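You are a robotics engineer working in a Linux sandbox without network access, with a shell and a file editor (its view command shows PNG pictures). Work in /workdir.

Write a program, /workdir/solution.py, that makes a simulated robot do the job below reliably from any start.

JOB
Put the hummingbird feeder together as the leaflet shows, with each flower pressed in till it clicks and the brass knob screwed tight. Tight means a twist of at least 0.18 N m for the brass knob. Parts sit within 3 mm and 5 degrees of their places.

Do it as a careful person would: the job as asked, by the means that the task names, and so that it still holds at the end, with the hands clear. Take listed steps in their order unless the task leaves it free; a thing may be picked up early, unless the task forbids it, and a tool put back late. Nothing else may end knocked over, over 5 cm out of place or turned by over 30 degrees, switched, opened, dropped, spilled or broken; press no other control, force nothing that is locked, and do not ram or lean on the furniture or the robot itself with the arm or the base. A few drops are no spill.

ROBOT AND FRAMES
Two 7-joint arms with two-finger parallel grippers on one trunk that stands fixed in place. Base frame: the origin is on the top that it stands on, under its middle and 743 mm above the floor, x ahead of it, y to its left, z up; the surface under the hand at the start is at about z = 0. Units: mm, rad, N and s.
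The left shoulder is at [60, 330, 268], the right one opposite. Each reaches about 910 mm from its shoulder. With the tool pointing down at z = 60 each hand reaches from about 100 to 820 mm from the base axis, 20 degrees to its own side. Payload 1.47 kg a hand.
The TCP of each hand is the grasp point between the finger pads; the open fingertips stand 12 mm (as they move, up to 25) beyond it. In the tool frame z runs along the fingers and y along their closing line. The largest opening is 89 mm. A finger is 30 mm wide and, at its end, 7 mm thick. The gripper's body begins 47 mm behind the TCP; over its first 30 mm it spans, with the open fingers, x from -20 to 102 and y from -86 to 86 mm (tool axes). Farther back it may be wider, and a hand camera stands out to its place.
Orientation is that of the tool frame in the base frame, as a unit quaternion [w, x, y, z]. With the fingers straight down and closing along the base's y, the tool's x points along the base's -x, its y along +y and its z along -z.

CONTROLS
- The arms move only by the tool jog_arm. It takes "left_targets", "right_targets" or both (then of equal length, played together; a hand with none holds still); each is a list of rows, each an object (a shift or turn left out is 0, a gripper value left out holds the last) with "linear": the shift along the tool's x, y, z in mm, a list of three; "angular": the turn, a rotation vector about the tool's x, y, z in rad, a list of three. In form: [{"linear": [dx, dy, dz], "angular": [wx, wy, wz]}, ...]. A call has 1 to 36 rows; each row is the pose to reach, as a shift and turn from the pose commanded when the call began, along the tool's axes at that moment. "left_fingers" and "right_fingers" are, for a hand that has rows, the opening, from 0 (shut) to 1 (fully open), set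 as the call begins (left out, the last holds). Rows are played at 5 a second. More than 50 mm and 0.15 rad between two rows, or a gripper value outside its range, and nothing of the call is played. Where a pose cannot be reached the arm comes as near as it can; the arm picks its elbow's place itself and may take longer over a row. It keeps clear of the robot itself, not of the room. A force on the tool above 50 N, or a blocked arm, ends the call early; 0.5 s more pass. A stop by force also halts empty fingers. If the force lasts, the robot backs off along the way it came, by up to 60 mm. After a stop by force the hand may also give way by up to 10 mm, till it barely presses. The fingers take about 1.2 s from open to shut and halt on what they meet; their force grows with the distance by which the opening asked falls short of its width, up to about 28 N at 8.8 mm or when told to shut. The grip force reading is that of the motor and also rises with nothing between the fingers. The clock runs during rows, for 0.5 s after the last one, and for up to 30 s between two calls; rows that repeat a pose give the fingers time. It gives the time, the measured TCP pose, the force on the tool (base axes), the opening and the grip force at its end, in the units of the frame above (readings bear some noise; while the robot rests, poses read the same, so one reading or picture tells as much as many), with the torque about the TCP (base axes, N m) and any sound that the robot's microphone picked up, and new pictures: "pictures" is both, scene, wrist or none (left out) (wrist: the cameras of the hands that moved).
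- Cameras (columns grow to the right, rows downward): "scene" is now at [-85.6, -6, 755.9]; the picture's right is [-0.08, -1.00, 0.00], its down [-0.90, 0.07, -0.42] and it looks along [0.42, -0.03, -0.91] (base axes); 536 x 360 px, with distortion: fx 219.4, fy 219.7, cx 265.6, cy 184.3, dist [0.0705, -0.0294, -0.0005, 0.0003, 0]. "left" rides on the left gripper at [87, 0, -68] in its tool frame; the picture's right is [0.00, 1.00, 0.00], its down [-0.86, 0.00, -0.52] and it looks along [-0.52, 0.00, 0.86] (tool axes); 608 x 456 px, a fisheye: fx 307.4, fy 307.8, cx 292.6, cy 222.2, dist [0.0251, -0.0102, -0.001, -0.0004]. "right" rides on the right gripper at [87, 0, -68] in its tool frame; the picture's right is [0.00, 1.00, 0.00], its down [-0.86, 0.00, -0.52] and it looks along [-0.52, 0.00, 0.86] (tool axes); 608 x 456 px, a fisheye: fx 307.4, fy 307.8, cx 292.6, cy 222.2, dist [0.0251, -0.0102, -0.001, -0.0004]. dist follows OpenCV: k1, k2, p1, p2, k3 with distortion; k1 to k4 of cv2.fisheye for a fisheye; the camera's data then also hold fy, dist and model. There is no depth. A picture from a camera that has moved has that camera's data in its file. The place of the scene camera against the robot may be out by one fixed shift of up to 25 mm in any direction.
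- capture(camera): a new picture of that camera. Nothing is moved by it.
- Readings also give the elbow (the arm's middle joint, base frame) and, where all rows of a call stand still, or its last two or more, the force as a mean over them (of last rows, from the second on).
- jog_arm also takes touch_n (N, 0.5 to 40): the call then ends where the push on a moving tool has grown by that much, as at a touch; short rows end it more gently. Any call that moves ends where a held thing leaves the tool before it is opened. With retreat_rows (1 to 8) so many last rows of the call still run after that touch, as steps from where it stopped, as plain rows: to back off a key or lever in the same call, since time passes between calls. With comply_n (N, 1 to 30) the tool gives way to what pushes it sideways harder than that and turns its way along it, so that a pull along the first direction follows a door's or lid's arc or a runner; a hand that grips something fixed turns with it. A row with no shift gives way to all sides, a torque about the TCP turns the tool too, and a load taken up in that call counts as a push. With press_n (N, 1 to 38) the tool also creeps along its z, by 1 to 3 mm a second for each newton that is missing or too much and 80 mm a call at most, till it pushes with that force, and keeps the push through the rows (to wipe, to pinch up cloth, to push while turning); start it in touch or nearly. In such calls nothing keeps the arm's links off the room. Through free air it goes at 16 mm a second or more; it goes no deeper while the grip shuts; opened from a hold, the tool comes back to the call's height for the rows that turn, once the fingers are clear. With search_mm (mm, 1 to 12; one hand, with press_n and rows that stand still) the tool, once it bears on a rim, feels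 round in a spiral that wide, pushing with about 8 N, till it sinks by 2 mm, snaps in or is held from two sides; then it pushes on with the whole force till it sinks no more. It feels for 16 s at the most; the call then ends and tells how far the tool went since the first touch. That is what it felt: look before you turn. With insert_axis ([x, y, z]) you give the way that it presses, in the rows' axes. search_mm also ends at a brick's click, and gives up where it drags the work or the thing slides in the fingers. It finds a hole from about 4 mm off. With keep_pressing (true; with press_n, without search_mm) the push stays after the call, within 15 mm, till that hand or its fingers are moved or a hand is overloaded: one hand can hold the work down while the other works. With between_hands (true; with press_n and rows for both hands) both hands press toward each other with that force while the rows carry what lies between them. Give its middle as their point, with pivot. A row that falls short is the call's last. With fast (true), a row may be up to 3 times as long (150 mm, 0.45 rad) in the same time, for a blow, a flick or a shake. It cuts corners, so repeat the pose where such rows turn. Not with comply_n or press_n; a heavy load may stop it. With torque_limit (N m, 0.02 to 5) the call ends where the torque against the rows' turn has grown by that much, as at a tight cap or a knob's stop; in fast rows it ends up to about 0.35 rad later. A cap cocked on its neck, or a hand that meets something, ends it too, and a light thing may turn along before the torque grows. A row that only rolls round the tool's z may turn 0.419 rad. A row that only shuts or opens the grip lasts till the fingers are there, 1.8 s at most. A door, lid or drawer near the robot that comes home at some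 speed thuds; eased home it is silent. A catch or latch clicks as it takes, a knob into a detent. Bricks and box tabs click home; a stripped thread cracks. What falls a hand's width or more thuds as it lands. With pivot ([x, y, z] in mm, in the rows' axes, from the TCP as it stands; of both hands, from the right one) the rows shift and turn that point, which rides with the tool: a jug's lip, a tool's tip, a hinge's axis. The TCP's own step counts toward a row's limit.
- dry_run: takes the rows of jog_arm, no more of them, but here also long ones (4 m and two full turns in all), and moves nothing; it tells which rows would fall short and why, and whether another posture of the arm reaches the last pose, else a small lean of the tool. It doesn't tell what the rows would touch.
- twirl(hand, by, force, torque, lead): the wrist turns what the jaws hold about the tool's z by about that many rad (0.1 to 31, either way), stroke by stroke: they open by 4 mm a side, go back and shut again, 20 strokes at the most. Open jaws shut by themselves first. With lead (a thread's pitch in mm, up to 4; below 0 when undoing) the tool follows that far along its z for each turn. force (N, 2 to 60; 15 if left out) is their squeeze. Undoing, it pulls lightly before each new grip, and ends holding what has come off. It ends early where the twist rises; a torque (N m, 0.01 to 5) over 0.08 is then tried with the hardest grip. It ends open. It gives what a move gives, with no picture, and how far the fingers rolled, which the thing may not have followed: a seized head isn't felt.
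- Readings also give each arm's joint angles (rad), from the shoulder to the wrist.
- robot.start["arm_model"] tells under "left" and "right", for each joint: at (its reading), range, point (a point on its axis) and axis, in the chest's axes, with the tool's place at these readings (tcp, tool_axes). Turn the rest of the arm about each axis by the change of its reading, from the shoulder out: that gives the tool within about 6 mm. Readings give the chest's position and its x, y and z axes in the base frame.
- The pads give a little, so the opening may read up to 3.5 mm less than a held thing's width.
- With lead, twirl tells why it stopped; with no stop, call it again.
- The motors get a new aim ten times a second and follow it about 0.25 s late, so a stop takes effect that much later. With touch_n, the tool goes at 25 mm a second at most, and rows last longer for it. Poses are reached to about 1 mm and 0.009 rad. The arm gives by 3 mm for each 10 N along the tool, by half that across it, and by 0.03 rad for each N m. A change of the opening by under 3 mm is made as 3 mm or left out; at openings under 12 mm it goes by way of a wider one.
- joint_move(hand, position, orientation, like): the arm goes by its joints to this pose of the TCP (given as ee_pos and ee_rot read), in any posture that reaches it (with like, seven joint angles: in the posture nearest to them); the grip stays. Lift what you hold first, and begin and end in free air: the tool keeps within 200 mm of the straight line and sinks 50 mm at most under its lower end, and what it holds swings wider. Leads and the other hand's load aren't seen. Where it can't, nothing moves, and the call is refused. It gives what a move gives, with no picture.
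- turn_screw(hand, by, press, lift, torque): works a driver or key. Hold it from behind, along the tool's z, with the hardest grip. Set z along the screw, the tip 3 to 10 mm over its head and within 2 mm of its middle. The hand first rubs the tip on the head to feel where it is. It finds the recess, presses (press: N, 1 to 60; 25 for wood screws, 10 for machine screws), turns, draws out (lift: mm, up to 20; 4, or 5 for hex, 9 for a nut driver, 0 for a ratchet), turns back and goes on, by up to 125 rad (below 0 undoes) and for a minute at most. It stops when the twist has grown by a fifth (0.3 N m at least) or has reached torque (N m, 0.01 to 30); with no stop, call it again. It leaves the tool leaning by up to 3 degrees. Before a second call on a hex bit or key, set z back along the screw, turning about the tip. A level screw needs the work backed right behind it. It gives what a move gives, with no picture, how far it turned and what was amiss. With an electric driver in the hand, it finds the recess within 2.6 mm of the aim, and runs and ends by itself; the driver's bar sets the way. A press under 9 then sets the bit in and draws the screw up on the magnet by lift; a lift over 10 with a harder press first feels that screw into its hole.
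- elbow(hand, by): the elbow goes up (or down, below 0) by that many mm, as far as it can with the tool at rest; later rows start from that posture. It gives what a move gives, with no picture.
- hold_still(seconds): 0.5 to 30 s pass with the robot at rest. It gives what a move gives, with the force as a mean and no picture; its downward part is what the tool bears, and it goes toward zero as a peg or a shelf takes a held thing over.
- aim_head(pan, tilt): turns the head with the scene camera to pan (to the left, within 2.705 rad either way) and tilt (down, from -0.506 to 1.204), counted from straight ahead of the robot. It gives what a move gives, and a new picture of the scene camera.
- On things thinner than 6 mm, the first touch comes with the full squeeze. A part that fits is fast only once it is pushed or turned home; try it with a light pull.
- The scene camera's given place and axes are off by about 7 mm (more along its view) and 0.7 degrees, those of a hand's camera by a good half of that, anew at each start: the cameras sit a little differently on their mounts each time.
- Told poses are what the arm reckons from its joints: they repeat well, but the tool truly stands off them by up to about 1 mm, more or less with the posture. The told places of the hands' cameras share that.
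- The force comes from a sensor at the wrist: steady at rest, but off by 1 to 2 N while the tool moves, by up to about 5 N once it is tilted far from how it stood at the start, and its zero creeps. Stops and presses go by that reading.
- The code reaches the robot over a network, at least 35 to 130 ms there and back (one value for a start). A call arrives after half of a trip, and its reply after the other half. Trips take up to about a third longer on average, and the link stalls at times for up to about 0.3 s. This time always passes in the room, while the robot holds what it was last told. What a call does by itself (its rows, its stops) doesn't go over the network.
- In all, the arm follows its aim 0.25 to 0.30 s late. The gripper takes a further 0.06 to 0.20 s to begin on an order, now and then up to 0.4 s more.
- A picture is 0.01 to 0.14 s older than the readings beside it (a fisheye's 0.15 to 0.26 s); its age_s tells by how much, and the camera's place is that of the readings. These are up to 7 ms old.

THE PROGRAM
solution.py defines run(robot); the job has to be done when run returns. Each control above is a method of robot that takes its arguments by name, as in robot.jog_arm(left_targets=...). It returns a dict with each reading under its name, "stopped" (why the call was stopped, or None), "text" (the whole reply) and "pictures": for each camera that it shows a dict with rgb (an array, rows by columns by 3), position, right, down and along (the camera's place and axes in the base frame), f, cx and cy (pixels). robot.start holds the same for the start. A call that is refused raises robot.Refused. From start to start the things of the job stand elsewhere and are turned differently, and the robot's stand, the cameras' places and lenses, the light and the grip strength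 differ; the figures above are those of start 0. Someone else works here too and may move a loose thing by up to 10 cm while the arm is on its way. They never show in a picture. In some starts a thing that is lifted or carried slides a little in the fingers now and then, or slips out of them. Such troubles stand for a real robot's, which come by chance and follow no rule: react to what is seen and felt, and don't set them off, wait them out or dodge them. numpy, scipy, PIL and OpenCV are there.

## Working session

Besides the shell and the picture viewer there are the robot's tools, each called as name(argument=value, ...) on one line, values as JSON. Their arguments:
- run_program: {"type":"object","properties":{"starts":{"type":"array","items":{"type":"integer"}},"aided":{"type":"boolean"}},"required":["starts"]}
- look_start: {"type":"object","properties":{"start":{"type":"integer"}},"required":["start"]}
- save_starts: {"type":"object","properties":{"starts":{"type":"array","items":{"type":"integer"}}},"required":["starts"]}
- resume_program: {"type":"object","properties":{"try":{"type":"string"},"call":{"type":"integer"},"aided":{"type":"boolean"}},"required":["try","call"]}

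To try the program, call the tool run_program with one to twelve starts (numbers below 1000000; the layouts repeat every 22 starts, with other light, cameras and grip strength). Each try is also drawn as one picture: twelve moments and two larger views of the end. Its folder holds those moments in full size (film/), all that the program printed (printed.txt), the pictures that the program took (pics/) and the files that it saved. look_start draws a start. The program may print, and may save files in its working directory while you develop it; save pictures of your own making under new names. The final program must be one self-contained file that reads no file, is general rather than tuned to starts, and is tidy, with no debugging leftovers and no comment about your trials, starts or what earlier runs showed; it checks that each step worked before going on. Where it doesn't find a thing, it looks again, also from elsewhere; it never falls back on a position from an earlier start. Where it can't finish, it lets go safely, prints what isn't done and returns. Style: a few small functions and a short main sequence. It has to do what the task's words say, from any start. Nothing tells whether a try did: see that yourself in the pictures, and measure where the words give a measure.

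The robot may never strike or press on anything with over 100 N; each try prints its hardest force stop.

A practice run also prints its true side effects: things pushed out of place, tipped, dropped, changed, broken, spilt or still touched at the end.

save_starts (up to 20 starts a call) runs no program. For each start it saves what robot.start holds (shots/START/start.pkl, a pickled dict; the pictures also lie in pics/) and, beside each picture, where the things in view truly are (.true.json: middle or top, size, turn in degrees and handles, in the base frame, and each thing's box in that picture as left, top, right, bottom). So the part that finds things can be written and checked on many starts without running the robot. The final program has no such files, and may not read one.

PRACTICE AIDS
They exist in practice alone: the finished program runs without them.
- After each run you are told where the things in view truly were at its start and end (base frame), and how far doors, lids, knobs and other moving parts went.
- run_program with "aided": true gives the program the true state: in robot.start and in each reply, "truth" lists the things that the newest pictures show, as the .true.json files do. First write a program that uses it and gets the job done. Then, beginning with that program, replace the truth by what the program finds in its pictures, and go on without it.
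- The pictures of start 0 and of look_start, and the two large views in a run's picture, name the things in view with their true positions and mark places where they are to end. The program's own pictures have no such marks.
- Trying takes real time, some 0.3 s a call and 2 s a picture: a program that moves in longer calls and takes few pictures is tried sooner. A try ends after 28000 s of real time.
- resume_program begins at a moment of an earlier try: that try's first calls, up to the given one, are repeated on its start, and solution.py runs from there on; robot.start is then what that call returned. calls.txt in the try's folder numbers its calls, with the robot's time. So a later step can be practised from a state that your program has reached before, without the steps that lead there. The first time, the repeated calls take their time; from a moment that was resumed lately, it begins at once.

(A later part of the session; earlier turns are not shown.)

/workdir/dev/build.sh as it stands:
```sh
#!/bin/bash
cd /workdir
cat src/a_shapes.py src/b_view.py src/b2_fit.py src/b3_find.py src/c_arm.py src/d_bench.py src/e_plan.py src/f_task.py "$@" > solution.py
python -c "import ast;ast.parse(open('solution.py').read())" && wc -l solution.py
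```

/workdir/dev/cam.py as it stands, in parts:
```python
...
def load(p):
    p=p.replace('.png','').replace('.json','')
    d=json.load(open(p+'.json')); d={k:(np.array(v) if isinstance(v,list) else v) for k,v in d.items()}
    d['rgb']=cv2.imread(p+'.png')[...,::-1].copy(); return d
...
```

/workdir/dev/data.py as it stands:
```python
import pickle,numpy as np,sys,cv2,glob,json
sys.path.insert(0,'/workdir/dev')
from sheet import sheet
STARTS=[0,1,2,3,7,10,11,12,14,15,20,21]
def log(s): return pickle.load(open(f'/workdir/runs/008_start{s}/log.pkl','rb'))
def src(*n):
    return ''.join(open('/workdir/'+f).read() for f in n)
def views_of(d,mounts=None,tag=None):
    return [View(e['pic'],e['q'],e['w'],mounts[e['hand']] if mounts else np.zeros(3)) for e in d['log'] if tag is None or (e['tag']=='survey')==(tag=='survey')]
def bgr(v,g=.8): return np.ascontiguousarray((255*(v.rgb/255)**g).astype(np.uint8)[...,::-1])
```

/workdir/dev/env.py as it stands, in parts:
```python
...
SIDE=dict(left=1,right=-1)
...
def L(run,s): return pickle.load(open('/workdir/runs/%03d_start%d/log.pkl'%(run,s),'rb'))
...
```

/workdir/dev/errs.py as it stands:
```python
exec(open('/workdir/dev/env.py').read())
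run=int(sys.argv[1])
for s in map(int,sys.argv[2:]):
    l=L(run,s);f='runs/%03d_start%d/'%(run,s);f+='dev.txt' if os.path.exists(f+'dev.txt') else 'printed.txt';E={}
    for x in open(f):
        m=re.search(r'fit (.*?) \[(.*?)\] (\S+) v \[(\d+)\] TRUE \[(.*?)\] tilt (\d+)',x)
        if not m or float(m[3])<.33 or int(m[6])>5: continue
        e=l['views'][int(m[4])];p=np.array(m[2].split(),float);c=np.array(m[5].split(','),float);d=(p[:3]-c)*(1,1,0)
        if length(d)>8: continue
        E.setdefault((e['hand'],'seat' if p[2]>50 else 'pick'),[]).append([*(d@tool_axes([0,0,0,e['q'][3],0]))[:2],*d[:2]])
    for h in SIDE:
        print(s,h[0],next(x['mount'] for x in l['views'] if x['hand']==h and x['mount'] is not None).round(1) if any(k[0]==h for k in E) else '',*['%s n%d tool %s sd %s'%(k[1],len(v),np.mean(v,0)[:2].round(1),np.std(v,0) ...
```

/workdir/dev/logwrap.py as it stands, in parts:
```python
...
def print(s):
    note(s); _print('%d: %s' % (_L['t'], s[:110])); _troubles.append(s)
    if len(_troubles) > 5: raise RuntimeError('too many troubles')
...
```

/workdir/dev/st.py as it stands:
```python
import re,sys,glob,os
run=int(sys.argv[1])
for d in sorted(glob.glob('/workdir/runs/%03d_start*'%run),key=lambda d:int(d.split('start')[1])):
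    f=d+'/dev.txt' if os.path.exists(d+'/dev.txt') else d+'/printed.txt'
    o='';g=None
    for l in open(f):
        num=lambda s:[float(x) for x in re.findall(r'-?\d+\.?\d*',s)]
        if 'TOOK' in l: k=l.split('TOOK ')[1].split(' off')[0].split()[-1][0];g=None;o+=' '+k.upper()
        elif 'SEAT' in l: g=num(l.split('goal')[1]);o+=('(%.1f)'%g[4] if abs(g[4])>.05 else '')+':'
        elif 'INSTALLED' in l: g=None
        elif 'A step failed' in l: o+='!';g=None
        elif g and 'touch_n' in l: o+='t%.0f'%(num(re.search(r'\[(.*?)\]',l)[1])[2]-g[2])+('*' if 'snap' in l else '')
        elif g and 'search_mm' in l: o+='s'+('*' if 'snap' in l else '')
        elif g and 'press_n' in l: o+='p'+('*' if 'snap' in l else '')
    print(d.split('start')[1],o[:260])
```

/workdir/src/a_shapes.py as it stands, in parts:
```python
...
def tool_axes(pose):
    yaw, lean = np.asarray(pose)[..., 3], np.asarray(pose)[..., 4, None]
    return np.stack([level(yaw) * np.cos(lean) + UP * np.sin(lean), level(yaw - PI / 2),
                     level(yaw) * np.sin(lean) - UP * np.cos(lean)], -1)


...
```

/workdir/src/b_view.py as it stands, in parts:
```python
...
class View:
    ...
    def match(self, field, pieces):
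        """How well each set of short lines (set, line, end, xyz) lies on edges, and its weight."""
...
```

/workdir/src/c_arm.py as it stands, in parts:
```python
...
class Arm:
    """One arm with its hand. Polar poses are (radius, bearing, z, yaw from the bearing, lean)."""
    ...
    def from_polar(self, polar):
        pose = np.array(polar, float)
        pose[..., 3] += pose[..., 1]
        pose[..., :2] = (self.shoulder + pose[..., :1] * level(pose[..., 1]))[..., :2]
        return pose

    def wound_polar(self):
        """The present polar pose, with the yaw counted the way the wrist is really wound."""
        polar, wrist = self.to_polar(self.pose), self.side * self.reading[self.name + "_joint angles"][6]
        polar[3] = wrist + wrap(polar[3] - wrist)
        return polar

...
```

run_program(starts=[25,26,27,31,32,34,35,37,38,39,41,42], aided=true)

```text
start 25: the program ran to its end; ended at 833 s after 339 calls; force stops 0; side effects: none; picture: runs/013_start25/film.png
truly, at the start (base frame, mm): feeder foot middle [201.0, -184.0, 84.0], turned 171.0 degrees; ant moat middle [348.0, -195.0, 17.0], turned -138.0 degrees; nectar basin middle [285.0, 26.0, 17.0], turned -85.0 degrees; feeder cover middle [350.0, -392.0, 17.0], turned 84.0 degrees; feeder flower middle [457.0, 132.0, 13.0], turned -3.0 degrees; feeder flower middle [309.0, 320.0, 13.0], turned 117.0 degrees; feeder flower middle [111.0, 187.0, 13.0], turned 100.0 degrees; feeder flower middle [571.0, 173.0, 13.0], turned -175.0 degrees; feeder flower middle [143.0, 52.0, 13.0], turned -60.0 degrees; feeder flower middle [482.0, 21.0, 13.0], turned 110.0 degrees; brass knob middle [150.0, -481.0, 13.0], turned -29.0 degrees; leaflet middle [617.0, -111.0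, 133.0], turned -89.0 degrees; flower holder middle [320.0, 215.0, 9.0], turned -90.0 degrees
truly, at the end (base frame, mm): feeder foot middle [201.0, -184.0, 84.0], turned 171.0 degrees; nectar basin middle [201.0, -184.0, 109.0], turned -116.0 degrees; feeder cover middle [201.0, -184.0, 137.0], turned 138.0 degrees; feeder flower middle [191.0, -232.0, 134.0], turned 12.0 degrees; feeder flower middle [154.0, -199.0, 134.0], turned 79.0 degrees; feeder flower middle [164.0, -150.0, 134.0], turned 165.0 degrees; feeder flower middle [249.0, -168.0, 134.0], turned 135.0 degrees; feeder flower middle [212.0, -135.0, 134.0], turned -61.0 degrees; feeder flower middle [238.0, -217.0, 134.0], turned -140.0 degrees; brass knob middle [201.0, -184.0, 166.0], turned -41.0 degrees; flower holder middle [320.0, 215.0, 9.0], turned -90.0 degrees
480: A step failed: the brass knob slipped out of the fingers.
832: Done.
real 1876 s

start 26: the program ran to its end; ended at 566 s after 311 calls; force stops 0; side effects: none; picture: runs/013_start26/film.png
truly, at the start (base frame, mm): feeder foot middle [561.0, -96.0, 84.0], turned -84.0 degrees; ant moat middle [506.0, 91.0, 17.0], turned -24.0 degrees; nectar basin middle [346.0, -32.0, 17.0], turned 171.0 degrees; feeder cover middle [764.0, -14.0, 17.0], turned -7.0 degrees; feeder flower middle [290.0, -201.0, 13.0], turned 25.0 degrees; feeder flower middle [345.0, 289.0, 13.0], turned 129.0 degrees; feeder flower middle [105.0, -143.0, 13.0], turned -71.0 degrees; feeder flower middle [241.0, 178.0, 13.0], turned 128.0 degrees; feeder flower middle [82.0, -91.0, 13.0], turned -92.0 degrees; feeder flower middle [118.0, 169.0, 13.0], turned 28.0 degrees; brass knob middle [789.0, -160.0, 13.0], turned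 -127.0 degrees; flower holder middle [185.0, 20.0, 9.0], turned 0.0 degrees; leaflet middle [598.0, 283.0, 133.0], turned -1.0 degrees
truly, at the end (base frame, mm): feeder foot middle [561.0, -96.0, 84.0], turned -84.0 degrees; nectar basin middle [562.0, -96.0, 109.0], turned 148.0 degrees; feeder cover middle [562.0, -96.0, 137.0], turned 22.0 degrees; feeder flower middle [335.0, -57.0, 10.0], turned 21.0 degrees; feeder flower middle [601.0, -127.0, 134.0], turned -106.0 degrees; feeder flower middle [569.0, -47.0, 134.0], turned -71.0 degrees; feeder flower middle [515.0, -115.0, 134.0], turned 81.0 degrees; feeder flower middle [555.0, -146.0, 134.0], turned -114.0 degrees; feeder flower middle [522.0, -65.0, 133.0], turned 86.0 degrees; brass knob middle [789.0, -160.0, 13.0], turned -127.0 degrees; flower holder middle [185.0, 20.0, 9.0], turned 0.0 degrees
193: A step failed: the fingers missed the flower.
494: A step failed: the flower is not where it was.
543: A step failed: the right hand did not get where it was sent.
555: A step failed: the left hand did not get where it was sent.
560: A step failed: the left hand did not get where it was sent.
565: A step failed: the left hand did not get where it was sent.
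tempt(next_step, bench, robot)
    ~~~~~~~^^^^^^^^^^^^^^^^^^^^^^^^^
  File "solution.py", line 1292, in attempt
    print(f"A step failed: {trouble}.")
    ~~~~~^^^^^^^^^^^^^^^^^^^^^^^^^^^^^^
  File "solution.py", line 1314, in print
    if len(_troubles) > 5: raise RuntimeError('too many troubles')
                           ^^^^^^^^^^^^^^^^^^^^^^^^^^^^^^^^^^^^^^^
RuntimeError: too many troubles

real 1184 s

start 27: the program ran to its end; ended at 629 s after 263 calls; force stops 0; side effects: none; picture: runs/013_start27/film.png
truly, at the start (base frame, mm): feeder foot middle [540.0, -53.0, 84.0], turned 81.0 degrees; ant moat middle [527.0, 104.0, 17.0], turned 127.0 degrees; nectar basin middle [348.0, 8.0, 17.0], turned -5.0 degrees; feeder cover middle [774.0, -157.0, 17.0], turned -175.0 degrees; feeder flower middle [208.0, 157.0, 13.0], turned 116.0 degrees; feeder flower middle [215.0, -142.0, 13.0], turned 157.0 degrees; feeder flower middle [322.0, -128.0, 13.0], turned -44.0 degrees; feeder flower middle [84.0, -153.0, 13.0], turned -16.0 degrees; feeder flower middle [422.0, -163.0, 13.0], turned 97.0 degrees; feeder flower middle [452.0, 122.0, 13.0], turned -45.0 degrees; brass knob middle [662.0, 32.0, 13.0], turned -177.0 degrees; leaflet middle [612.0, 312.0, 133.0], turned -4.0 degrees; flower holder middle [185.0, 20.0, 9.0], turned 0.0 degrees
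truly, at the end (base frame, mm): feeder foot middle [540.0, -53.0, 84.0], turned 81.0 degrees; ant moat middle [540.0, -53.0, 75.0], turned 111.0 degrees; nectar basin middle [540.0, -53.0, 109.0], turned -29.0 degrees; feeder cover middle [540.0, -53.0, 137.0], turned -163.0 degrees; feeder flower middle [551.0, -4.0, 134.0], turned 91.0 degrees; feeder flower middle [492.0, -67.0, 134.0], turned 94.0 degrees; feeder flower middle [588.0, -38.0, 134.0], turned -56.0 degrees; feeder flower middle [576.0, -87.0, 134.0], turned 24.0 degrees; feeder flower middle [504.0, -18.0, 134.0], turned 151.0 degrees; feeder flower middle [528.0, -101.0, 134.0], turned -45.0 degrees; brass knob middle [540.0, -53.0, 166.0], turned 127.0 degrees; leaflet middle [612.0, 312.0, 133.0], turned -4.0 degrees
628: Done.
real 1459 s

start 31: the program ran to its end; ended at 681 s after 300 calls; force stops 0; side effects: none; picture: runs/013_start31/film.png
truly, at the start (base frame, mm): feeder foot middle [307.0, -252.0, 84.0], turned 174.0 degrees; ant moat middle [448.0, -304.0, 17.0], turned -111.0 degrees; nectar basin middle [286.0, -60.0, 17.0], turned -93.0 degrees; feeder cover middle [322.0, -458.0, 17.0], turned 91.0 degrees; feeder flower middle [546.0, 98.0, 13.0], turned -59.0 degrees; feeder flower middle [57.0, 99.0, 13.0], turned -68.0 degrees; feeder flower middle [128.0, 168.0, 13.0], turned -158.0 degrees; feeder flower middle [426.0, -81.0, 13.0], turned 83.0 degrees; feeder flower middle [309.0, 284.0, 13.0], turned 110.0 degrees; feeder flower middle [108.0, -220.0, 13.0], turned 48.0 degrees; brass knob middle [263.0, -679.0, 13.0], turned 20.0 degrees; flower holder middle [320.0, 115.0, 9.0], turned -90.0 degrees
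truly, at the end (base frame, mm): feeder foot middle [307.0, -252.0, 84.0], turned 174.0 degrees; ant moat middle [307.0, -251.0, 75.0], turned -129.0 degrees; nectar basin middle [307.0, -251.0, 109.0], turned -134.0 degrees; feeder cover middle [306.0, -251.0, 137.0], turned 132.0 degrees; feeder flower middle [273.0, -214.0, 134.0], turned -104.0 degrees; feeder flower middle [258.0, -262.0, 134.0], turned -39.0 degrees; feeder flower middle [321.0, -204.0, 134.0], turned -127.0 degrees; feeder flower middle [291.0, -299.0, 134.0], turned 99.0 degrees; feeder flower middle [340.0, -288.0, 134.0], turned 18.0 degrees; feeder flower middle [355.0, -241.0, 134.0], turned 15.0 degrees; brass knob middle [307.0, -252.0, 166.0], turned 84.0 degrees
431: A step failed: the brass knob slipped out of the fingers.
681: Done.
real 1554 s

start 32: the program ran to its end; ended at 774 s after 392 calls; force stops 0; side effects: none; picture: runs/013_start32/film.png
truly, at the start (base frame, mm): feeder foot middle [265.0, -60.0, 84.0], turned -93.0 degrees; ant moat middle [434.0, 146.0, 17.0], turned 21.0 degrees; nectar basin middle [300.0, 125.0, 17.0], turned -89.0 degrees; feeder cover middle [367.0, -317.0, 17.0], turned 82.0 degrees; feeder flower middle [423.0, 310.0, 10.0], turned 142.0 degrees; feeder flower middle [383.0, 425.0, 13.0], turned -54.0 degrees; feeder flower middle [533.0, 223.0, 13.0], turned 8.0 degrees; feeder flower middle [86.0, -56.0, 13.0], turned 55.0 degrees; feeder flower middle [501.0, 340.0, 13.0], turned 54.0 degrees; feeder flower middle [221.0, 409.0, 13.0], turned -16.0 degrees; brass knob middle [465.0, -478.0, 13.0], turned -133.0 degrees; flower holder middle [320.0, 315.0, 9.0], turned -90.0 degrees; leaflet middle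 [599.0, -56.0, 133.0], turned -93.0 degrees
truly, at the end (base frame, mm): feeder foot middle [265.0, -60.0, 84.0], turned -93.0 degrees; nectar basin middle [265.0, -60.0, 109.0], turned -104.0 degrees; feeder cover middle [265.0, -60.0, 137.0], turned 140.0 degrees; feeder flower middle [273.0, -10.0, 134.0], turned 83.0 degrees; feeder flower middle [312.0, -43.0, 134.0], turned -70.0 degrees; feeder flower middle [303.0, -92.0, 134.0], turned -32.0 degrees; feeder flower middle [226.0, -27.0, 134.0], turned 55.0 degrees; feeder flower middle [218.0, -77.0, 134.0], turned -104.0 degrees; feeder flower middle [295.0, 49.0, 10.0], turned -14.0 degrees; brass knob middle [465.0, -478.0, 13.0], turned -133.0 degrees; flower holder middle [320.0, 315.0, 9.0], turned -90.0 degrees
360: A step failed: the flower slipped out of the fingers.
421: A step failed: the fingers missed the flower.
583: A step failed: no flower was found.
634: A step failed: no way to take the flower was found.
698: A step failed: no way to take the flower was found.
767: A step failed: no way to take the flower was found.
tempt(next_step, bench, robot)
    ~~~~~~~^^^^^^^^^^^^^^^^^^^^^^^^^
  File "solution.py", line 1292, in attempt
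    print(f"A step failed: {trouble}.")
    ~~~~~^^^^^^^^^^^^^^^^^^^^^^^^^^^^^^
  File "solution.py", line 1314, in print
    if len(_troubles) > 5: raise RuntimeError('too many troubles')
                           ^^^^^^^^^^^^^^^^^^^^^^^^^^^^^^^^^^^^^^^
RuntimeError: too many troubles

real 1741 s

start 34: the program ran to its end; ended at 898 s after 408 calls; force stops 0; side effects: none; picture: runs/013_start34/film.png
truly, at the start (base frame, mm): feeder foot middle [548.0, -120.0, 84.0], turned 76.0 degrees; ant moat middle [621.0, 96.0, 17.0], turned -95.0 degrees; nectar basin middle [351.0, -91.0, 17.0], turned 179.0 degrees; feeder cover middle [795.0, -116.0, 17.0], turned 172.0 degrees; feeder flower middle [232.0, 270.0, 13.0], turned 138.0 degrees; feeder flower middle [343.0, 152.0, 13.0], turned 169.0 degrees; feeder flower middle [310.0, 34.0, 13.0], turned 121.0 degrees; feeder flower middle [320.0, 86.0, 13.0], turned 80.0 degrees; feeder flower middle [90.0, -58.0, 10.0], turned -94.0 degrees; feeder flower middle [156.0, -150.0, 13.0], turned -36.0 degrees; brass knob middle [574.0, 8.0, 13.0], turned 119.0 degrees; leaflet middle [621.0, 305.0, 133.0], turned -3.0 degrees; flower holder middle [143.0, 44.0, 9.0], turned 7.0 degrees
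truly, at the end (base frame, mm): feeder foot middle [548.0, -120.0, 84.0], turned 76.0 degrees; nectar basin middle [548.0, -120.0, 109.0], turned 165.0 degrees; feeder cover middle [548.0, -120.0, 137.0], turned -179.0 degrees; feeder flower middle [522.0, -77.0, 134.0], turned 40.0 degrees; feeder flower middle [572.0, -76.0, 134.0], turned 154.0 degrees; feeder flower middle [498.0, -121.0, 134.0], turned 81.0 degrees; feeder flower middle [573.0, -163.0, 134.0], turned -20.0 degrees; feeder flower middle [598.0, -119.0, 134.0], turned 76.0 degrees; feeder flower middle [523.0, -164.0, 134.0], turned -67.0 degrees; brass knob middle [548.0, -120.0, 166.0], turned 11.0 degrees
405: A step failed: the fingers missed the flower.
479: A step failed: the fingers missed the flower.
562: A step failed: the fingers missed the flower.
898: Done.
real 1949 s

start 35: the program ran to its end; ended at 816 s after 341 calls; force stops 0; side effects: none; picture: runs/013_start35/film.png
truly, at the start (base frame, mm): feeder foot middle [247.0, -339.0, 84.0], turned -178.0 degrees; ant moat middle [341.0, -123.0, 17.0], turned 72.0 degrees; nectar basin middle [107.0, -149.0, 17.0], turned 166.0 degrees; feeder cover middle [176.0, -584.0, 17.0], turned 65.0 degrees; feeder flower middle [111.0, 36.0, 13.0], turned -137.0 degrees; feeder flower middle [465.0, -80.0, 13.0], turned 95.0 degrees; feeder flower middle [236.0, 162.0, 13.0], turned -113.0 degrees; feeder flower middle [512.0, 94.0, 13.0], turned 150.0 degrees; feeder flower middle [327.0, -218.0, 13.0], turned -37.0 degrees; feeder flower middle [302.0, -36.0, 13.0], turned -47.0 degrees; brass knob middle [362.0, -746.0, 13.0], turned 134.0 degrees; flower holder middle [320.0, 65.0, 9.0], turned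 -90.0 degrees
truly, at the end (base frame, mm): feeder foot middle [245.0, -337.0, 84.0], turned -178.0 degrees; nectar basin middle [245.0, -337.0, 109.0], turned 90.0 degrees; feeder cover middle [245.0, -337.0, 137.0], turned 133.0 degrees; feeder flower middle [211.0, -301.0, 134.0], turned 147.0 degrees; feeder flower middle [259.0, -289.0, 134.0], turned 152.0 degrees
253: A step failed: the flower slipped out of the fingers.
369: A step failed: the flower slipped out of the fingers.
815: Done.
real 1846 s

start 37: the program ran to its end; ended at 696 s after 303 calls; force stops 0; side effects: none; picture: runs/013_start37/film.png
truly, at the start (base frame, mm): feeder foot middle [352.0, -267.0, 84.0], turned -78.0 degrees; ant moat middle [359.0, -73.0, 17.0], turned -43.0 degrees; nectar basin middle [170.0, -60.0, 17.0], turned 135.0 degrees; feeder cover middle [382.0, -478.0, 17.0], turned -84.0 degrees; feeder flower middle [459.0, 100.0, 13.0], turned -72.0 degrees; feeder flower middle [382.0, 230.0, 13.0], turned 46.0 degrees; feeder flower middle [396.0, 3.0, 13.0], turned -20.0 degrees; feeder flower middle [532.0, 48.0, 13.0], turned 8.0 degrees; feeder flower middle [119.0, 140.0, 13.0], turned 35.0 degrees; feeder flower middle [303.0, 217.0, 13.0], turned 142.0 degrees; brass knob middle [474.0, -637.0, 13.0], turned -121.0 degrees; leaflet middle [636.0, -221.0, 133.0], turned -92.0 degrees; flower holder middle [320.0, 115.0, 9.0], turned -90.0 degrees
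truly, at the end (base frame, mm): feeder foot middle [352.0, -267.0, 84.0], turned -78.0 degrees; nectar basin middle [352.0, -267.0, 109.0], turned 77.0 degrees; feeder cover middle [352.0, -267.0, 137.0], turned -48.0 degrees; feeder flower middle [337.0, -315.0, 134.0], turned -81.0 degrees; feeder flower middle [319.0, -230.0, 134.0], turned -32.0 degrees; feeder flower middle [401.0, -256.0, 134.0], turned -54.0 degrees; feeder flower middle [368.0, -219.0, 134.0], turned 73.0 degrees; feeder flower middle [386.0, -304.0, 134.0], turned 179.0 degrees; brass knob middle [352.0, -267.0, 166.0], turned -101.0 degrees; flower holder middle [320.0, 115.0, 9.0], turned -90.0 degrees
361: A step failed: the flower is not where it was.
695: Done.
real 1524 s

start 38: the program ran to its end; ended at 874 s after 414 calls; force stops 0; side effects: none; picture: runs/013_start38/film.png
truly, at the start (base frame, mm): feeder foot middle [198.0, -164.0, 84.0], turned 178.0 degrees; ant moat middle [88.0, 42.0, 17.0], turned -93.0 degrees; nectar basin middle [388.0, -153.0, 17.0], turned -64.0 degrees; feeder cover middle [290.0, -401.0, 17.0], turned -102.0 degrees; feeder flower middle [226.0, -13.0, 13.0], turned 119.0 degrees; feeder flower middle [462.0, 324.0, 13.0], turned -173.0 degrees; feeder flower middle [268.0, 85.0, 13.0], turned -149.0 degrees; feeder flower middle [365.0, 312.0, 13.0], turned -85.0 degrees; feeder flower middle [449.0, 198.0, 13.0], turned 30.0 degrees; feeder flower middle [455.0, 74.0, 13.0], turned 156.0 degrees; brass knob middle [345.0, -575.0, 13.0], turned -19.0 degrees; leaflet middle [621.0, -263.0, 133.0], turned -85.0 degrees; flower holder middle [320.0, 215.0, 9.0], turned -90.0 degrees
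truly, at the end (base frame, mm): feeder foot middle [198.0, -164.0, 84.0], turned 178.0 degrees; ant moat middle [198.0, -164.0, 75.0], turned 127.0 degrees; nectar basin middle [198.0, -164.0, 109.0], turned -83.0 degrees; feeder cover middle [198.0, -164.0, 137.0], turned -5.0 degrees; feeder flower middle [227.0, -123.0, 134.0], turned 135.0 degrees; feeder flower middle [248.0, -168.0, 134.0], turned 149.0 degrees; feeder flower middle [220.0, -209.0, 134.0], turned -174.0 degrees; feeder flower middle [170.0, -205.0, 134.0], turned -143.0 degrees; feeder flower middle [177.0, -119.0, 134.0], turned 1.0 degrees; feeder flower middle [148.0, -160.0, 134.0], turned -177.0 degrees; brass knob middle [198.0, -164.0, 166.0], turned 38.0 degrees; flower holder middle [320.0, 215.0, 9.0], turned -90.0 degrees
173: A step failed: the cover slipped out of the fingers.
427: A step failed: the flower slipped out of the fingers.
548: A step failed: stopped in row 5 (left hand): the arm was blocked (arm near the robot's body); the commanded po
873: Done.
real 1919 s

start 39: the program ran to its end; ended at 858 s after 412 calls; force stops 0; side effects: none; picture: runs/013_start39/film.png
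truly, at the start (base frame, mm): feeder foot middle [234.0, -293.0, 84.0], turned 169.0 degrees; ant moat middle [368.0, -86.0, 17.0], turned -143.0 degrees; nectar basin middle [128.0, -101.0, 17.0], turned 92.0 degrees; feeder cover middle [259.0, -525.0, 17.0], turned 94.0 degrees; feeder flower middle [64.0, 54.0, 13.0], turned -170.0 degrees; feeder flower middle [434.0, 52.0, 13.0], turned -127.0 degrees; feeder flower middle [152.0, 133.0, 13.0], turned 35.0 degrees; feeder flower middle [377.0, 8.0, 13.0], turned 172.0 degrees; feeder flower middle [315.0, -162.0, 13.0], turned 29.0 degrees; feeder flower middle [442.0, 140.0, 13.0], turned -95.0 degrees; brass knob middle [109.0, -644.0, 13.0], turned 177.0 degrees; leaflet middle [566.0, -226.0, 133.0], turned -87.0 degrees; flower holder middle [270.0, 65.0, 9.0], turned -90.0 degrees
truly, at the end (base frame, mm): feeder foot middle [231.0, -292.0, 84.0], turned 170.0 degrees; nectar basin middle [231.0, -291.0, 109.0], turned 39.0 degrees; feeder cover middle [230.0, -292.0, 137.0], turned 154.0 degrees; feeder flower middle [64.0, 54.0, 13.0], turned -170.0 degrees; feeder flower middle [185.0, -270.0, 134.0], turned -176.0 degrees; feeder flower middle [196.0, 216.0, 13.0], turned -86.0 degrees; feeder flower middle [272.0, -263.0, 134.0], turned 44.0 degrees; feeder flower middle [276.0, -313.0, 134.0], turned -141.0 degrees; brass knob middle [109.0, -644.0, 13.0], turned 177.0 degrees
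375: A step failed: no way to take the flower was found.
481: A step failed: the fingers missed the flower.
555: A step failed: no way to take the flower was found.
651: A step failed: no way to take the flower was found.
741: A step failed: no way to take the flower was found.
825: A step failed: no way to take the flower was found.
tempt(next_step, bench, robot)
    ~~~~~~~^^^^^^^^^^^^^^^^^^^^^^^^^
  File "solution.py", line 1292, in attempt
    print(f"A step failed: {trouble}.")
    ~~~~~^^^^^^^^^^^^^^^^^^^^^^^^^^^^^^
  File "solution.py", line 1314, in print
    if len(_troubles) > 5: raise RuntimeError('too many troubles')
                           ^^^^^^^^^^^^^^^^^^^^^^^^^^^^^^^^^^^^^^^
RuntimeError: too many troubles

real 1903 s

start 41: the program ran to its end; ended at 625 s after 265 calls; force stops 0; side effects: none; picture: runs/013_start41/film.png
truly, at the start (base frame, mm): feeder foot middle [311.0, -201.0, 84.0], turned 110.0 degrees; ant moat middle [446.0, 3.0, 17.0], turned -131.0 degrees; nectar basin middle [305.0, 30.0, 17.0], turned -83.0 degrees; feeder cover middle [419.0, -506.0, 17.0], turned 22.0 degrees; feeder flower middle [468.0, 228.0, 13.0], turned 68.0 degrees; feeder flower middle [464.0, 156.0, 13.0], turned -29.0 degrees; feeder flower middle [217.0, 390.0, 13.0], turned 70.0 degrees; feeder flower middle [163.0, -198.0, 13.0], turned -119.0 degrees; feeder flower middle [418.0, 329.0, 13.0], turned 108.0 degrees; feeder flower middle [100.0, 143.0, 13.0], turned -39.0 degrees; brass knob middle [453.0, -208.0, 13.0], turned -96.0 degrees; flower holder middle [320.0, 215.0, 9.0], turned -90.0 degrees; leaflet middle [611.0, -99.0, 133.0], turned -89.0 degrees
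truly, at the end (base frame, mm): feeder foot middle [311.0, -201.0, 84.0], turned 110.0 degrees; nectar basin middle [311.0, -201.0, 109.0], turned -116.0 degrees; feeder cover middle [311.0, -201.0, 137.0], turned 74.0 degrees; feeder flower middle [325.0, -153.0, 134.0], turned 7.0 degrees; feeder flower middle [360.0, -189.0, 134.0], turned -55.0 degrees; feeder flower middle [346.0, -237.0, 134.0], turned 53.0 degrees; feeder flower middle [277.0, -165.0, 134.0], turned -110.0 degrees; feeder flower middle [263.0, -213.0, 134.0], turned 93.0 degrees; feeder flower middle [297.0, -249.0, 134.0], turned -93.0 degrees; brass knob middle [311.0, -201.0, 166.0], turned -144.0 degrees; flower holder middle [320.0, 215.0, 9.0], turned -90.0 degrees
624: Done.
real 1461 s

start 42: the program ran to its end; ended at 456 s after 256 calls; force stops 0; side effects: none; picture: runs/013_start42/film.png
truly, at the start (base frame, mm): feeder foot middle [567.0, -26.0, 84.0], turned -74.0 degrees; ant moat middle [392.0, 118.0, 17.0], turned 133.0 degrees; nectar basin middle [369.0, -73.0, 17.0], turned -86.0 degrees; feeder cover middle [822.0, 60.0, 17.0], turned -27.0 degrees; feeder flower middle [132.0, 179.0, 13.0], turned -78.0 degrees; feeder flower middle [315.0, -179.0, 13.0], turned 2.0 degrees; feeder flower middle [64.0, -149.0, 13.0], turned -112.0 degrees; feeder flower middle [296.0, 148.0, 13.0], turned 26.0 degrees; feeder flower middle [315.0, 43.0, 13.0], turned -113.0 degrees; feeder flower middle [225.0, 171.0, 13.0], turned -25.0 degrees; brass knob middle [596.0, 138.0, 13.0], turned 140.0 degrees; leaflet middle [485.0, 366.0, 133.0], turned 12.0 degrees; flower holder middle [185.0, 20.0, 9.0], turned 0.0 degrees
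truly, at the end (base frame, mm): feeder foot middle [567.0, -26.0, 84.0], turned -74.0 degrees; ant moat middle [567.0, -26.0, 75.0], turned 102.0 degrees; nectar basin middle [567.0, -26.0, 109.0], turned -94.0 degrees; feeder cover middle [567.0, -26.0, 137.0], turned -44.0 degrees; feeder flower middle [531.0, 9.0, 134.0], turned -19.0 degrees; feeder flower middle [580.0, 23.0, 134.0], turned -16.0 degrees; feeder flower middle [555.0, -74.0, 134.0], turned -133.0 degrees; feeder flower middle [603.0, -61.0, 134.0], turned -58.0 degrees; feeder flower middle [519.0, -39.0, 134.0], turned -140.0 degrees; feeder flower middle [350.0, 1.0, 13.0], turned -51.0 degrees; brass knob middle [596.0, 138.0, 13.0], turned 140.0 degrees; flower holder middle [185.0, 20.0, 9.0], turned 0.0 degrees; leaflet middle [485.0, 366.0, 133.0], turned 12.0 degrees
437: A step failed: row 1 steps farther than a row can; nothing moved.
440: A step failed: row 1 steps farther than a row can; nothing moved.
444: A step failed: row 1 steps farther than a row can; nothing moved.
448: A step failed: row 1 steps farther than a row can; nothing moved.
451: A step failed: row 1 steps farther than a row can; nothing moved.
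455: A step failed: row 1 steps farther than a row can; nothing moved.
tempt(next_step, bench, robot)
    ~~~~~~~^^^^^^^^^^^^^^^^^^^^^^^^^
  File "solution.py", line 1292, in attempt
    print(f"A step failed: {trouble}.")
    ~~~~~^^^^^^^^^^^^^^^^^^^^^^^^^^^^^^
  File "solution.py", line 1314, in print
    if len(_troubles) > 5: raise RuntimeError('too many troubles')
                           ^^^^^^^^^^^^^^^^^^^^^^^^^^^^^^^^^^^^^^^
RuntimeError: too many troubles

real 1014 s
```

```bash
cd /workdir && cat > dev/tr <<'E'
#!/bin/bash
# tr RUN START PATTERN NTH BEFORE [AFTER]
f=/workdir/runs/$(printf %03d $1)_start$2/dev.txt
n=$(grep -n "A step failed.*$3" $f | sed -n "$4p" | cut -d: -f1)
echo "== $2"; /workdir/dev/lg $1 $2 $((n-$5)) $((n+${6:-0})) | sed -E 's/ F \[-?0\.?[0-9]? -?0\.?[0-9]? -?[01]\.?[0-9]?\]//; s/^ ?[0-9.]+ #/#/'
E
chmod +x dev/tr; export W=170; dev/tr 13 25 slipped 1 3 -1; dev/tr 13 31 slipped 1 3 -1; dev/tr 13 32 slipped 1 3 -1; dev/tr 13 35 slipped 1 3 -1; dev/tr 13 35 slipped 2 3 -1; dev/tr 13 38 slipped 1 3 -1;  dev/tr 13 38 slipped 2 3 -1; python dev/st.py 13 | cut -c1-200
```

```text
== 25
#283 r 10 [291.5 -431. 90.2] w 30.0 
#284 r 9 [385.8 -237. 89.3] w 30.0 
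#285 r 9 [350.7 -63.9 70.9] w 0.0 STOP8 the held thing left the tool; 
== 31
#242 r 1 fingers=0.0 [264.8 -677.4 27.8] w 29.6 
#242 TOOK brass knob off [-0.11 0. 18.8]
#243 r 12 [333.7 -616.3 115.] w 0.0 STOP6 the held thing left the tool; 
== 32
#171 TOOK flower off [4.41 0. 15.69]
#172 l 10 [322.7 338.7 176.3] w 28.4 
#173 l 10 [265.4 125.4 209.2] w 0.0 heard: thud | STOP10 the held thing left the tool; 
== 35
#117 TOOK flower off [0.39 0. 14.1]
#118 r 11 [445.3 -336.2 184.4] w 28.4 
#119 r 11 [418. -413.9 217.4] w 0.0 heard: thud | STOP4 the held thing left the tool; 
== 35
#179 r 1 fingers=0.0 [111. 37.9 36.9] w 28.8 
#179 TOOK flower off [3.91 0. 15.41]
#180 r 11 [256.6 -4.1 122.9] w 0.0 STOP8 the held thing left the tool; 
== 38
#84 r 1 fingers=0.0 [291. -400.8 37.5] w 30.1 
#84 TOOK cover off [-0.7 0. 13.5]
#85 r 10 [290.9 -401. 203.7] w 0.0 STOP7 the held thing left the tool; 
== 38
#246 TOOK flower off [0.17 0. 13.5]
#247 l 12 [336.3 111.7 189.7] w 28.8 
#248 l 12 [245.3 -6.3 209.8] w 0.0 heard: thud | STOP6 the held thing left the tool; 
25  M:t110st16 B:t18t14s C:t41s F:t1t16p* F:t9st16p* F(-0.2):t2t16p* F:t1t16p* F:t4t16p* F F:t2t16p* K! K:t8
26  M:t109st15 B:t76s C(0.5):t28s! F:t2t16p* F(-0.5):t2t16pp* F(-0.2):t2t16p* F:t2t17p* F(-0.2):t1t16p* F!!!!!!
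27  M:t51t15 B:t62s C(0.2):t0 F:t2t16p* F:t1t15p* F:t1t16pp* F:t1t16p* F:t1t14p* F(-0.2):t1t16p* K:t8
31  M:t93s B:t77s C:t41s F(-0.5):t7st16p* F:t1t16p* F:t2t16p* F(-0.2):t2t16p* F:t2t16p* F:t2t16p* K! K:t8
32  M:t51t46s B:t76s C:t42s F(-0.2):t1t16p* F:t9st16p* F:t8st61:t0t16p* F!! F(0.8):t8st16p* F(-0.8):t1t17p*!!!!!
34  M:t51t15 B:t76st2 C(0.2):t42s F:t2t16p* F:t2t16p* F:t2t17pp* F(-0.2):t2t17p* F:t1t16p*!!! F F(0.6):t3t18p* K K:t8
35  M:t51t51s B(-0.2):t76s C:t47s F:t2t16p* F! F:t9st16p* F! F:t2t16p* F:t2t16p* F(-0.2):t2t16p* F(0.6):t2t17p* K:t12s
37  M:t110st16 B:t76s C:t42s F:t2t16p* F:t2t15p* F:t1t15p* F:t9st15p* F! F:t1t16p* F(0.6):t1t17p* K:t8
38  M:t109st15 B:t73s C! C:t42s F:t1t16p* F:t3t15p* F:t3t15p* F:t3t15p* F! F:t1t16p* F! F(-0.3):t8st16p* K:t14s
39  M:t109st27s B:t76s C:t41s F:t6st15p* F:t1t16p* F:t2t16p* F:t3t16p*!!!!!!!
41  M:t110st15 B:t76s C:t43s F(0.2):t1t15p* F:t1t16p* F(0.2):t1t16p* F:t1t15p* F:t2t16p* F(-0.2):t9st16pp* K:t8
42  M:t109st16 B:t76s C(0.5):t40s F:t1t15p* F:t1t15pp* F:t2t17p* F(-0.2):t1t16p* F(-0.2):t1t16p* F!!!!!!!
```

```bash
cd /workdir && export W=200; dev/tr 13 42 "steps farther" 1 5; dev/tr 13 26 "did not get" 1 3 8; dev/tr 13 38 "blocked" 1 6 3
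```

```text
== 42
#226 r 8 touch_n=3 [336.3 -20.8 25.6] w 27.9 STOP8 touch 
#227 r 1 fingers=0.43 [336.6 -19.8 25.5] w 37.5 
#228 r 3 [297.2 -65.6 57.9] w 37.5 
#229 r 10 [297.2 -65.3 57.7] w 37.5 
#230 elbow {'hand': 'right', 'by': 154.7416413019473} [349.0, -402.9, 269.1] [349.0, -402.9, 269.1] None
#230 A step failed: row 1 steps farther than a row can; nothing moved.
== 26
#296 elbow {'hand': 'right', 'by': 27.74119251773186} [81.0, -138.0, 494.0] [59.9, -168.9, 517.8] None
#298 r 11 fingers=1.0 [293.8 -389.6 305.3] w 88.3 
#299 elbow {'hand': 'right', 'by': 176.4221972501927} [221.0, -84.0, 314.9] [221.0, -84.0, 314.9] None
#299 A step failed: the right hand did not get where it was sent.
#300 r 11 [341.5 -433.5 304.9] w 88.3 
#301 l 9 fingers=1.0 [316.1 175.2 310.3] w 88.7 
#302 elbow {'hand': 'left', 'by': 24.204257828885034} [-196.2, 393.0, 406.9] [-154.0, 462.8, 427.1] None
#303 l 8 fingers=1.0 [540.7 42.5 310.3] w 88.7 
#305 l 11 fingers=1.0 [245.6 -54.8 306.] w 88.7 
#305 A step failed: the left hand did not get where it was sent.
#306 l 10 fingers=1.0 [541.1 42.5 308.2] w 88.7 
#308 l 11 fingers=1.0 [243.1 -53.5 306.5] w 88.7 
== 38
#318 elbow {'hand': 'left', 'by': 89.25276606708229} [18.0, 55.1, 374.2] [154.9, 122.1, 458.9] None
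#319 l 8 touch_n=3 [335.5 -30.6 32.2] w 28.5 
#320 l 8 touch_n=3 [334.6 -30.6 25.2] w 28.5 STOP7 touch 
#321 l 1 fingers=0.43 [334.6 -30.6 25.1] w 38.7 
#322 l 3 [296.7 18.3 57.8] w 38.7 
#323 l 10 [300.5 19.9 88.5] w 38.7 | STOP5 the arm was blocked (arm near the robot's body); 
#323 A step failed: STOP5 the arm was blocked (arm near the robot's body); 
#324 l 1 fingers=0.55 [300.6 19.7 88.3] w 48.6
#325 l 4 [300.9 19.3 158.6] w 48.6
#326 l 11 fingers=1.0 [556.3 69. 308.9] w 89.0
```

```bash
cd /workdir && export OMP_NUM_THREADS=1
cat > dev/jj.py <<'E'
exec(open('/workdir/dev/env.py').read())
run,s,a,b=map(int,sys.argv[1:5]);l=L(run,s)
class R: start=None
for i in range(a-1,b):
    n,h,o,r=l['calls'][i]
    if n in('capture','dry_run'):continue
    A=Arm(R,h,SIDE[h]);A.reading=r
    print(i+1,n[:3],h[0],A.wound_polar(),np.array(r[h+'_joint angles']),np.round(r[h+'_elbow']))
E
python dev/jj.py 13 42 221 232; python dev/jj.py 13 26 288 300;  python dev/jj.py 13 38 315 325; python - <<'E'
import pickle,numpy as np
m=pickle.load(open('/workdir/shots/0/start.pkl','rb'))['arm_model']['right']
print({k:v for k,v in m.items() if k!='joints'} if isinstance(m,dict) else '')
for j in m['joints']:print(j)
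E
```

```text
221 jog r [527.76   1.25  26.4    0.24   0.01] [ 1.06  0.5   0.2   2.01 -0.15  0.64 -0.14] [ 142. -163.  501.]
222 jog r [443.98   0.94  89.5    0.07   0.57] [-0.21  0.32  1.39  2.63  1.18 -0.37 -1.2 ] [ 169. -301.  543.]
223 jog r [415.15   0.84  65.4   -0.     1.08] [-0.05  1.02  0.84  2.85  0.05 -1.51 -0.76] [ 330. -305.  392.]
224 elb r [415.15   0.84  65.2   -0.     1.08] [ 0.56  0.72  0.26  2.86  0.01 -1.49 -0.19] [ 249. -196.  455.]
225 jog r [414.69   0.84  33.4   -0.02   1.08] [ 0.58  0.88  0.24  2.78  0.   -1.57 -0.21] [ 269. -178.  416.]
226 jog r [414.66   0.84  25.6    0.01   1.08] [ 0.58  0.92  0.23  2.76 -0.02 -1.6  -0.22] [ 274. -175.  405.]
227 jog r [415.61   0.84  25.5    0.02   1.08] [ 0.58  0.92  0.22  2.76 -0.03 -1.59 -0.22] [ 274. -175.  406.]
228 jog r [355.21   0.84  57.9    0.02   1.08] [-0.39  1.46  0.92  3.   -0.11 -1.66 -1.3 ] [ 349. -403.  269.]
229 jog r [355.43   0.84  57.7    0.02   1.08] [-0.39  1.46  0.92  3.   -0.11 -1.65 -1.3 ] [ 349. -403.  269.]
230 elb r [355.36   0.84  57.7    0.02   1.08] [-0.39  1.46  0.92  3.   -0.11 -1.65 -1.3 ] [ 349. -403.  269.]
231 jog r [355.36   0.84  57.6    0.02   1.08] [-0.39  1.46  0.92  3.   -0.11 -1.65 -1.3 ] [ 349. -403.  269.]
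232 jog r [355.36   0.84  57.6    0.02   1.08] [-0.39  1.46  0.92  3.   -0.11 -1.65 -1.3 ] [ 349. -403.  269.]
289 jog r [408.94   1.19 304.6   -0.68   0.08] [ 2.15  0.86 -1.75  1.61 -2.29 -1.61  3.06] [ -15. -122.  467.]
290 elb r [408.94   1.19 304.5   -0.68   0.08] [ 2.15  0.86 -1.75  1.61 -2.29 -1.61  3.06] [ -15. -122.  467.]
292 jog r [420.09   0.69 304.8   -0.67   0.18] [ 1.71  0.89 -1.81  1.63 -2.27 -1.54  3.06] [  80. -106.  463.]
293 elb r [420.07   0.69 304.7   -0.67   0.18] [ 1.71  0.89 -1.81  1.63 -2.27 -1.54  3.07] [  80. -106.  463.]
295 jog r [379.06  -0.06 304.6   -0.39   0.57] [ 1.68  0.81 -2.25  2.18 -2.33 -1.01  2.75] [  81. -138.  494.]
296 elb r [379.34  -0.06 304.8   -0.39   0.57] [ 1.83  0.67 -2.26  2.15 -2.52 -0.91  2.94] [  60. -169.  518.]
298 jog r [241.28  -0.25 305.3   -1.2    0.53] [ 1.09  1.56 -2.54  2.37 -2.33 -1.65  3.06] [221. -84. 315.]
299 elb r [241.37  -0.25 305.4   -1.2    0.53] [ 1.09  1.56 -2.54  2.36 -2.33 -1.65  3.06] [221. -84. 315.]
300 jog r [299.92  -0.35 304.9    0.     0.3 ] [ 1.23  0.84 -2.33  2.24 -2.33 -1.39  2.15] [ 161. -160.  490.]
315 jog l [411.63  -1.09  29.     1.49  -0.25] [0.46 0.26 0.54 2.43 0.21 0.54 1.2 ] [156. 253. 539.]
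316 jog l [400.39  -0.99  90.2    0.58   0.37] [ 0.39 -0.12  0.62  2.71 -0.55  0.26  1.12] [ 54. 299. 564.]
317 jog l [452.78  -0.92  63.7   -0.01   1.08] [-1.26 -1.1   2.19  2.75 -0.11 -1.41  0.89] [ 18.  55. 374.]
318 elb l [453.16  -0.92  63.8   -0.02   1.08] [-1.93 -0.7   2.85  2.76 -0.02 -1.38  0.19] [155. 122. 459.]
319 jog l [453.8   -0.92  32.2    0.01   1.08] [-1.75 -0.9   2.69  2.69 -0.01 -1.44  0.4 ] [129.  79. 413.]
320 jog l [453.25  -0.92  25.2    0.     1.08] [-1.75 -0.94  2.7   2.67  0.01 -1.46  0.4 ] [129.  74. 403.]
321 jog l [453.25  -0.92  25.1    0.     1.08] [-1.75 -0.94  2.7   2.67  0.01 -1.46  0.4 ] [129.  74. 403.]
322 jog l [391.39  -0.92  57.8    0.     1.08] [-1.7  -0.86  2.67  2.9   0.01 -1.6   0.41] [115.  82. 424.]
323 jog l [392.43  -0.91  88.5   -0.01   0.8 ] [-1.62 -0.17  2.51  3.02 -0.11 -0.82  0.13] [ 96. 240. 549.]
324 jog l [392.65  -0.91  88.3   -0.01   0.8 ] [-1.64 -0.18  2.5   3.02 -0.15 -0.84  0.15] [ 98. 237. 548.]
325 jog l [393.15  -0.91 158.6   -0.01   0.8 ] [-1.7   0.33  2.77  3.04  0.48 -0.44 -0.41] [ 73. 380. 561.]
{'at': [1.43815, -0.51121, -0.84928, 2.09684, -0.38223, 1.41058, -2.42007], 'range': [[-3.05433, 3.05433], [-2.02458, 2.05949], [-3.05433, 3.05433], [-0.05236, 3.15905], [-3.05433, 3.05433], [-1.65806, 3.10669], [-3.05433, 3.05433]], 'point': [[60.0, -330.0, 0.0], [60.0, -330.0, 0.0], [41.0, -472.1, 255.6], [84.1, -447.3, 272.6], [365.8, -238.3, 289.3], [365.8, -238.3, 289.3], [423.1, -188.2, 192.4]], 'axis': [[0.0, 0.0, 1.0], [-0.9912, 0.1323, 0.0], [-0.0647, -0.4849, 0.8722], [-0.5681, 0.7364, 0.3673], [0.742, 0.6514, -0.1585], [-0.6599, 0.7513, -0.0011], [0.0015, -0.0001, -1.0]], 'slides': [False, False, False, False, False, False, False], 'tcp': [423.3, -188.2, 42.6], 'tool_axes': [[-1.0, 0.0008, -0.0015], [0.0008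, 1.0, -0.0001], [0.0015, -0.0001, -1.0]]}Traceback (most recent call last):
  File "<stdin>", line 4, in <module>
KeyError: 'joints'
```

```bash
cd /workdir && export OMP_NUM_THREADS=1 && cat > /tmp/t9.py <<'E'
exec(open('/workdir/dev/env.py').read())
class R: start=None
for run,ss in ((12,(2,11,21)),(13,(25,26,27,31,32,34,35,37,38,39,41,42))):
  for s in ss:
    l=L(run,s);st={'left':0,'right':0};o=''
    for i,(n,h,op,r) in enumerate(l['calls']):
        if n in('capture','dry_run'):continue
        J=r[h+'_joint angles'];f=abs(J[4])>1.6
        if f!=st[h]:
            A=Arm(R,h,SIDE[h]);A.reading=r;P=A.wound_polar();st[h]=f
            o+=(' [%s#%d r%d z%d y%.1f l%.2f j5 %.1f j6 %.1f'%(h[0],i+1,P[0],P[2],P[3],P[4],J[4],J[5]) if f else ' ..#%d]'%(i+1))
    print(s,o[:400])
E
python /tmp/t9.py; python dev/jj.py 13 26 262 274; for a in "25 brass" "31 brass" "32 flower" "35 flower" "38 cover" "38 flower"; do set -- $a; echo $1 $(grep -A200 "$2.*slipped" runs/013_start$1/dev.txt | grep "PLAN $2" | sed -E 's/.*PLAN [a-z ]*\[([^]]*)\].*/\1/' | awk '{printf "(%d,%d t%.1f) ",$1,$2,$5}'); done
```

```text
2 
11  [l#207 r498 z89 y0.3 l0.61 j5 -1.7 j6 0.0 ..#217] [l#277 r403 z89 y0.3 l0.65 j5 -2.0 j6 0.2 ..#287]
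21 
25 
26  [r#259 r397 z99 y0.6 l0.38 j5 -1.8 j6 -1.0
27 
31 
32 
34 
35 
37  [l#189 r484 z65 y0.5 l1.08 j5 -2.2 j6 0.8 ..#197]
38  [l#326 r560 z308 y0.1 l0.62 j5 2.3 j6 -0.9
39 
41 
42 
262 elb r [412.97   0.79 109.5    1.3   -0.01] [ 1.09  0.47 -0.39  1.81 -2.93 -0.91  1.65] [ 159. -184.  508.]
264 jog r [454.83   0.79  94.1    0.    -0.45] [ 1.04  1.18 -0.68  0.91 -2.62 -1.66  2.85] [ 234. -100.  342.]
265 elb r [454.76   0.79  94.2    0.    -0.45] [ 1.04  1.18 -0.68  0.91 -2.62 -1.66  2.85] [ 234. -100.  342.]
267 jog r [454.76   0.79  94.1    0.    -0.45] [ 1.04  1.18 -0.68  0.91 -2.62 -1.66  2.85] [ 234. -100.  342.]
268 jog r [453.41   0.79 128.9    0.    -0.44] [ 0.86  1.05 -0.19  0.89 -3.   -1.65  3.06] [ 250. -124.  369.]
269 jog r [380.18  -0.15 305.6    0.     0.3 ] [ 1.38  0.47 -1.97  1.92 -2.53 -1.18  2.54] [ 129. -227.  539.]
270 jog l [487.92  -0.27 360.4    0.23   0.53] [ 0.31 -0.34  0.01  2.2  -0.19  0.78  0.38] [ 14. 344. 562.]
271 jog l [559.29  -0.54 310.     0.38   0.68] [ 0.32 -0.11  0.27  2.18 -0.51  0.5   0.81] [ 72. 312. 565.]
273 jog l [409.81  -1.19 306.     0.67   0.08] [ 0.74 -0.31  0.41  2.12  0.09  1.25  0.6 ] [ 13. 344. 562.]
25 (356,-85 t0.0)
31 (286,-658 t0.0)
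32 (384,424 t0.0) (430,308 t1.0) (316,431 t1.0)
35 (440,-382 t0.0) (111,35 t0.0) (236,161 t0.0) (512,93 t0.0) (328,-218 t1.0) (326,-218 t0.0) (290,-100 t1.0)
38 (290,-387 t0.0)
38 (460,322 t0.0) (246,-34 t3.1) (334,-37 t1.0)
```

```bash
cd /workdir && cat > /tmp/x.py <<'E'

def run(robot):
    np.set_printoptions(precision=2, suppress=True)
    arm = Arm(robot, "right", -1)
    P = arm.wound_polar()
    for polar in ([P[0], P[1], P[2], P[3], P[4]] if P[2] > 200 else [P[0] + 40, P[1], 250, 0, 0.6], [400, P[1], 360, 0, 0.5], [400, P[1], 400, 0, 0.9]):
        pose = arm.from_polar(np.array(polar))
        try:
            r = robot.joint_move(hand="right", position=pose[:3].tolist(), orientation=np.roll(Rotation.from_matrix(tool_axes(pose)).as_quat(), 1).tolist(), like=[float(polar[1]), -0.4, 0, 2.1, 0, 1.2, -float(polar[3])])
            arm.reading = r
            print(r["clock"], r["stopped"], arm.wound_polar(), r["right_joint angles"], [l for l in r["text"].splitlines() if not re.match("left|right|chest|clock|head", l)])
        except robot.Refused as e: print("refused", e)
E
dev/build.sh /tmp/x.py
```

```text
1315 solution.py
```

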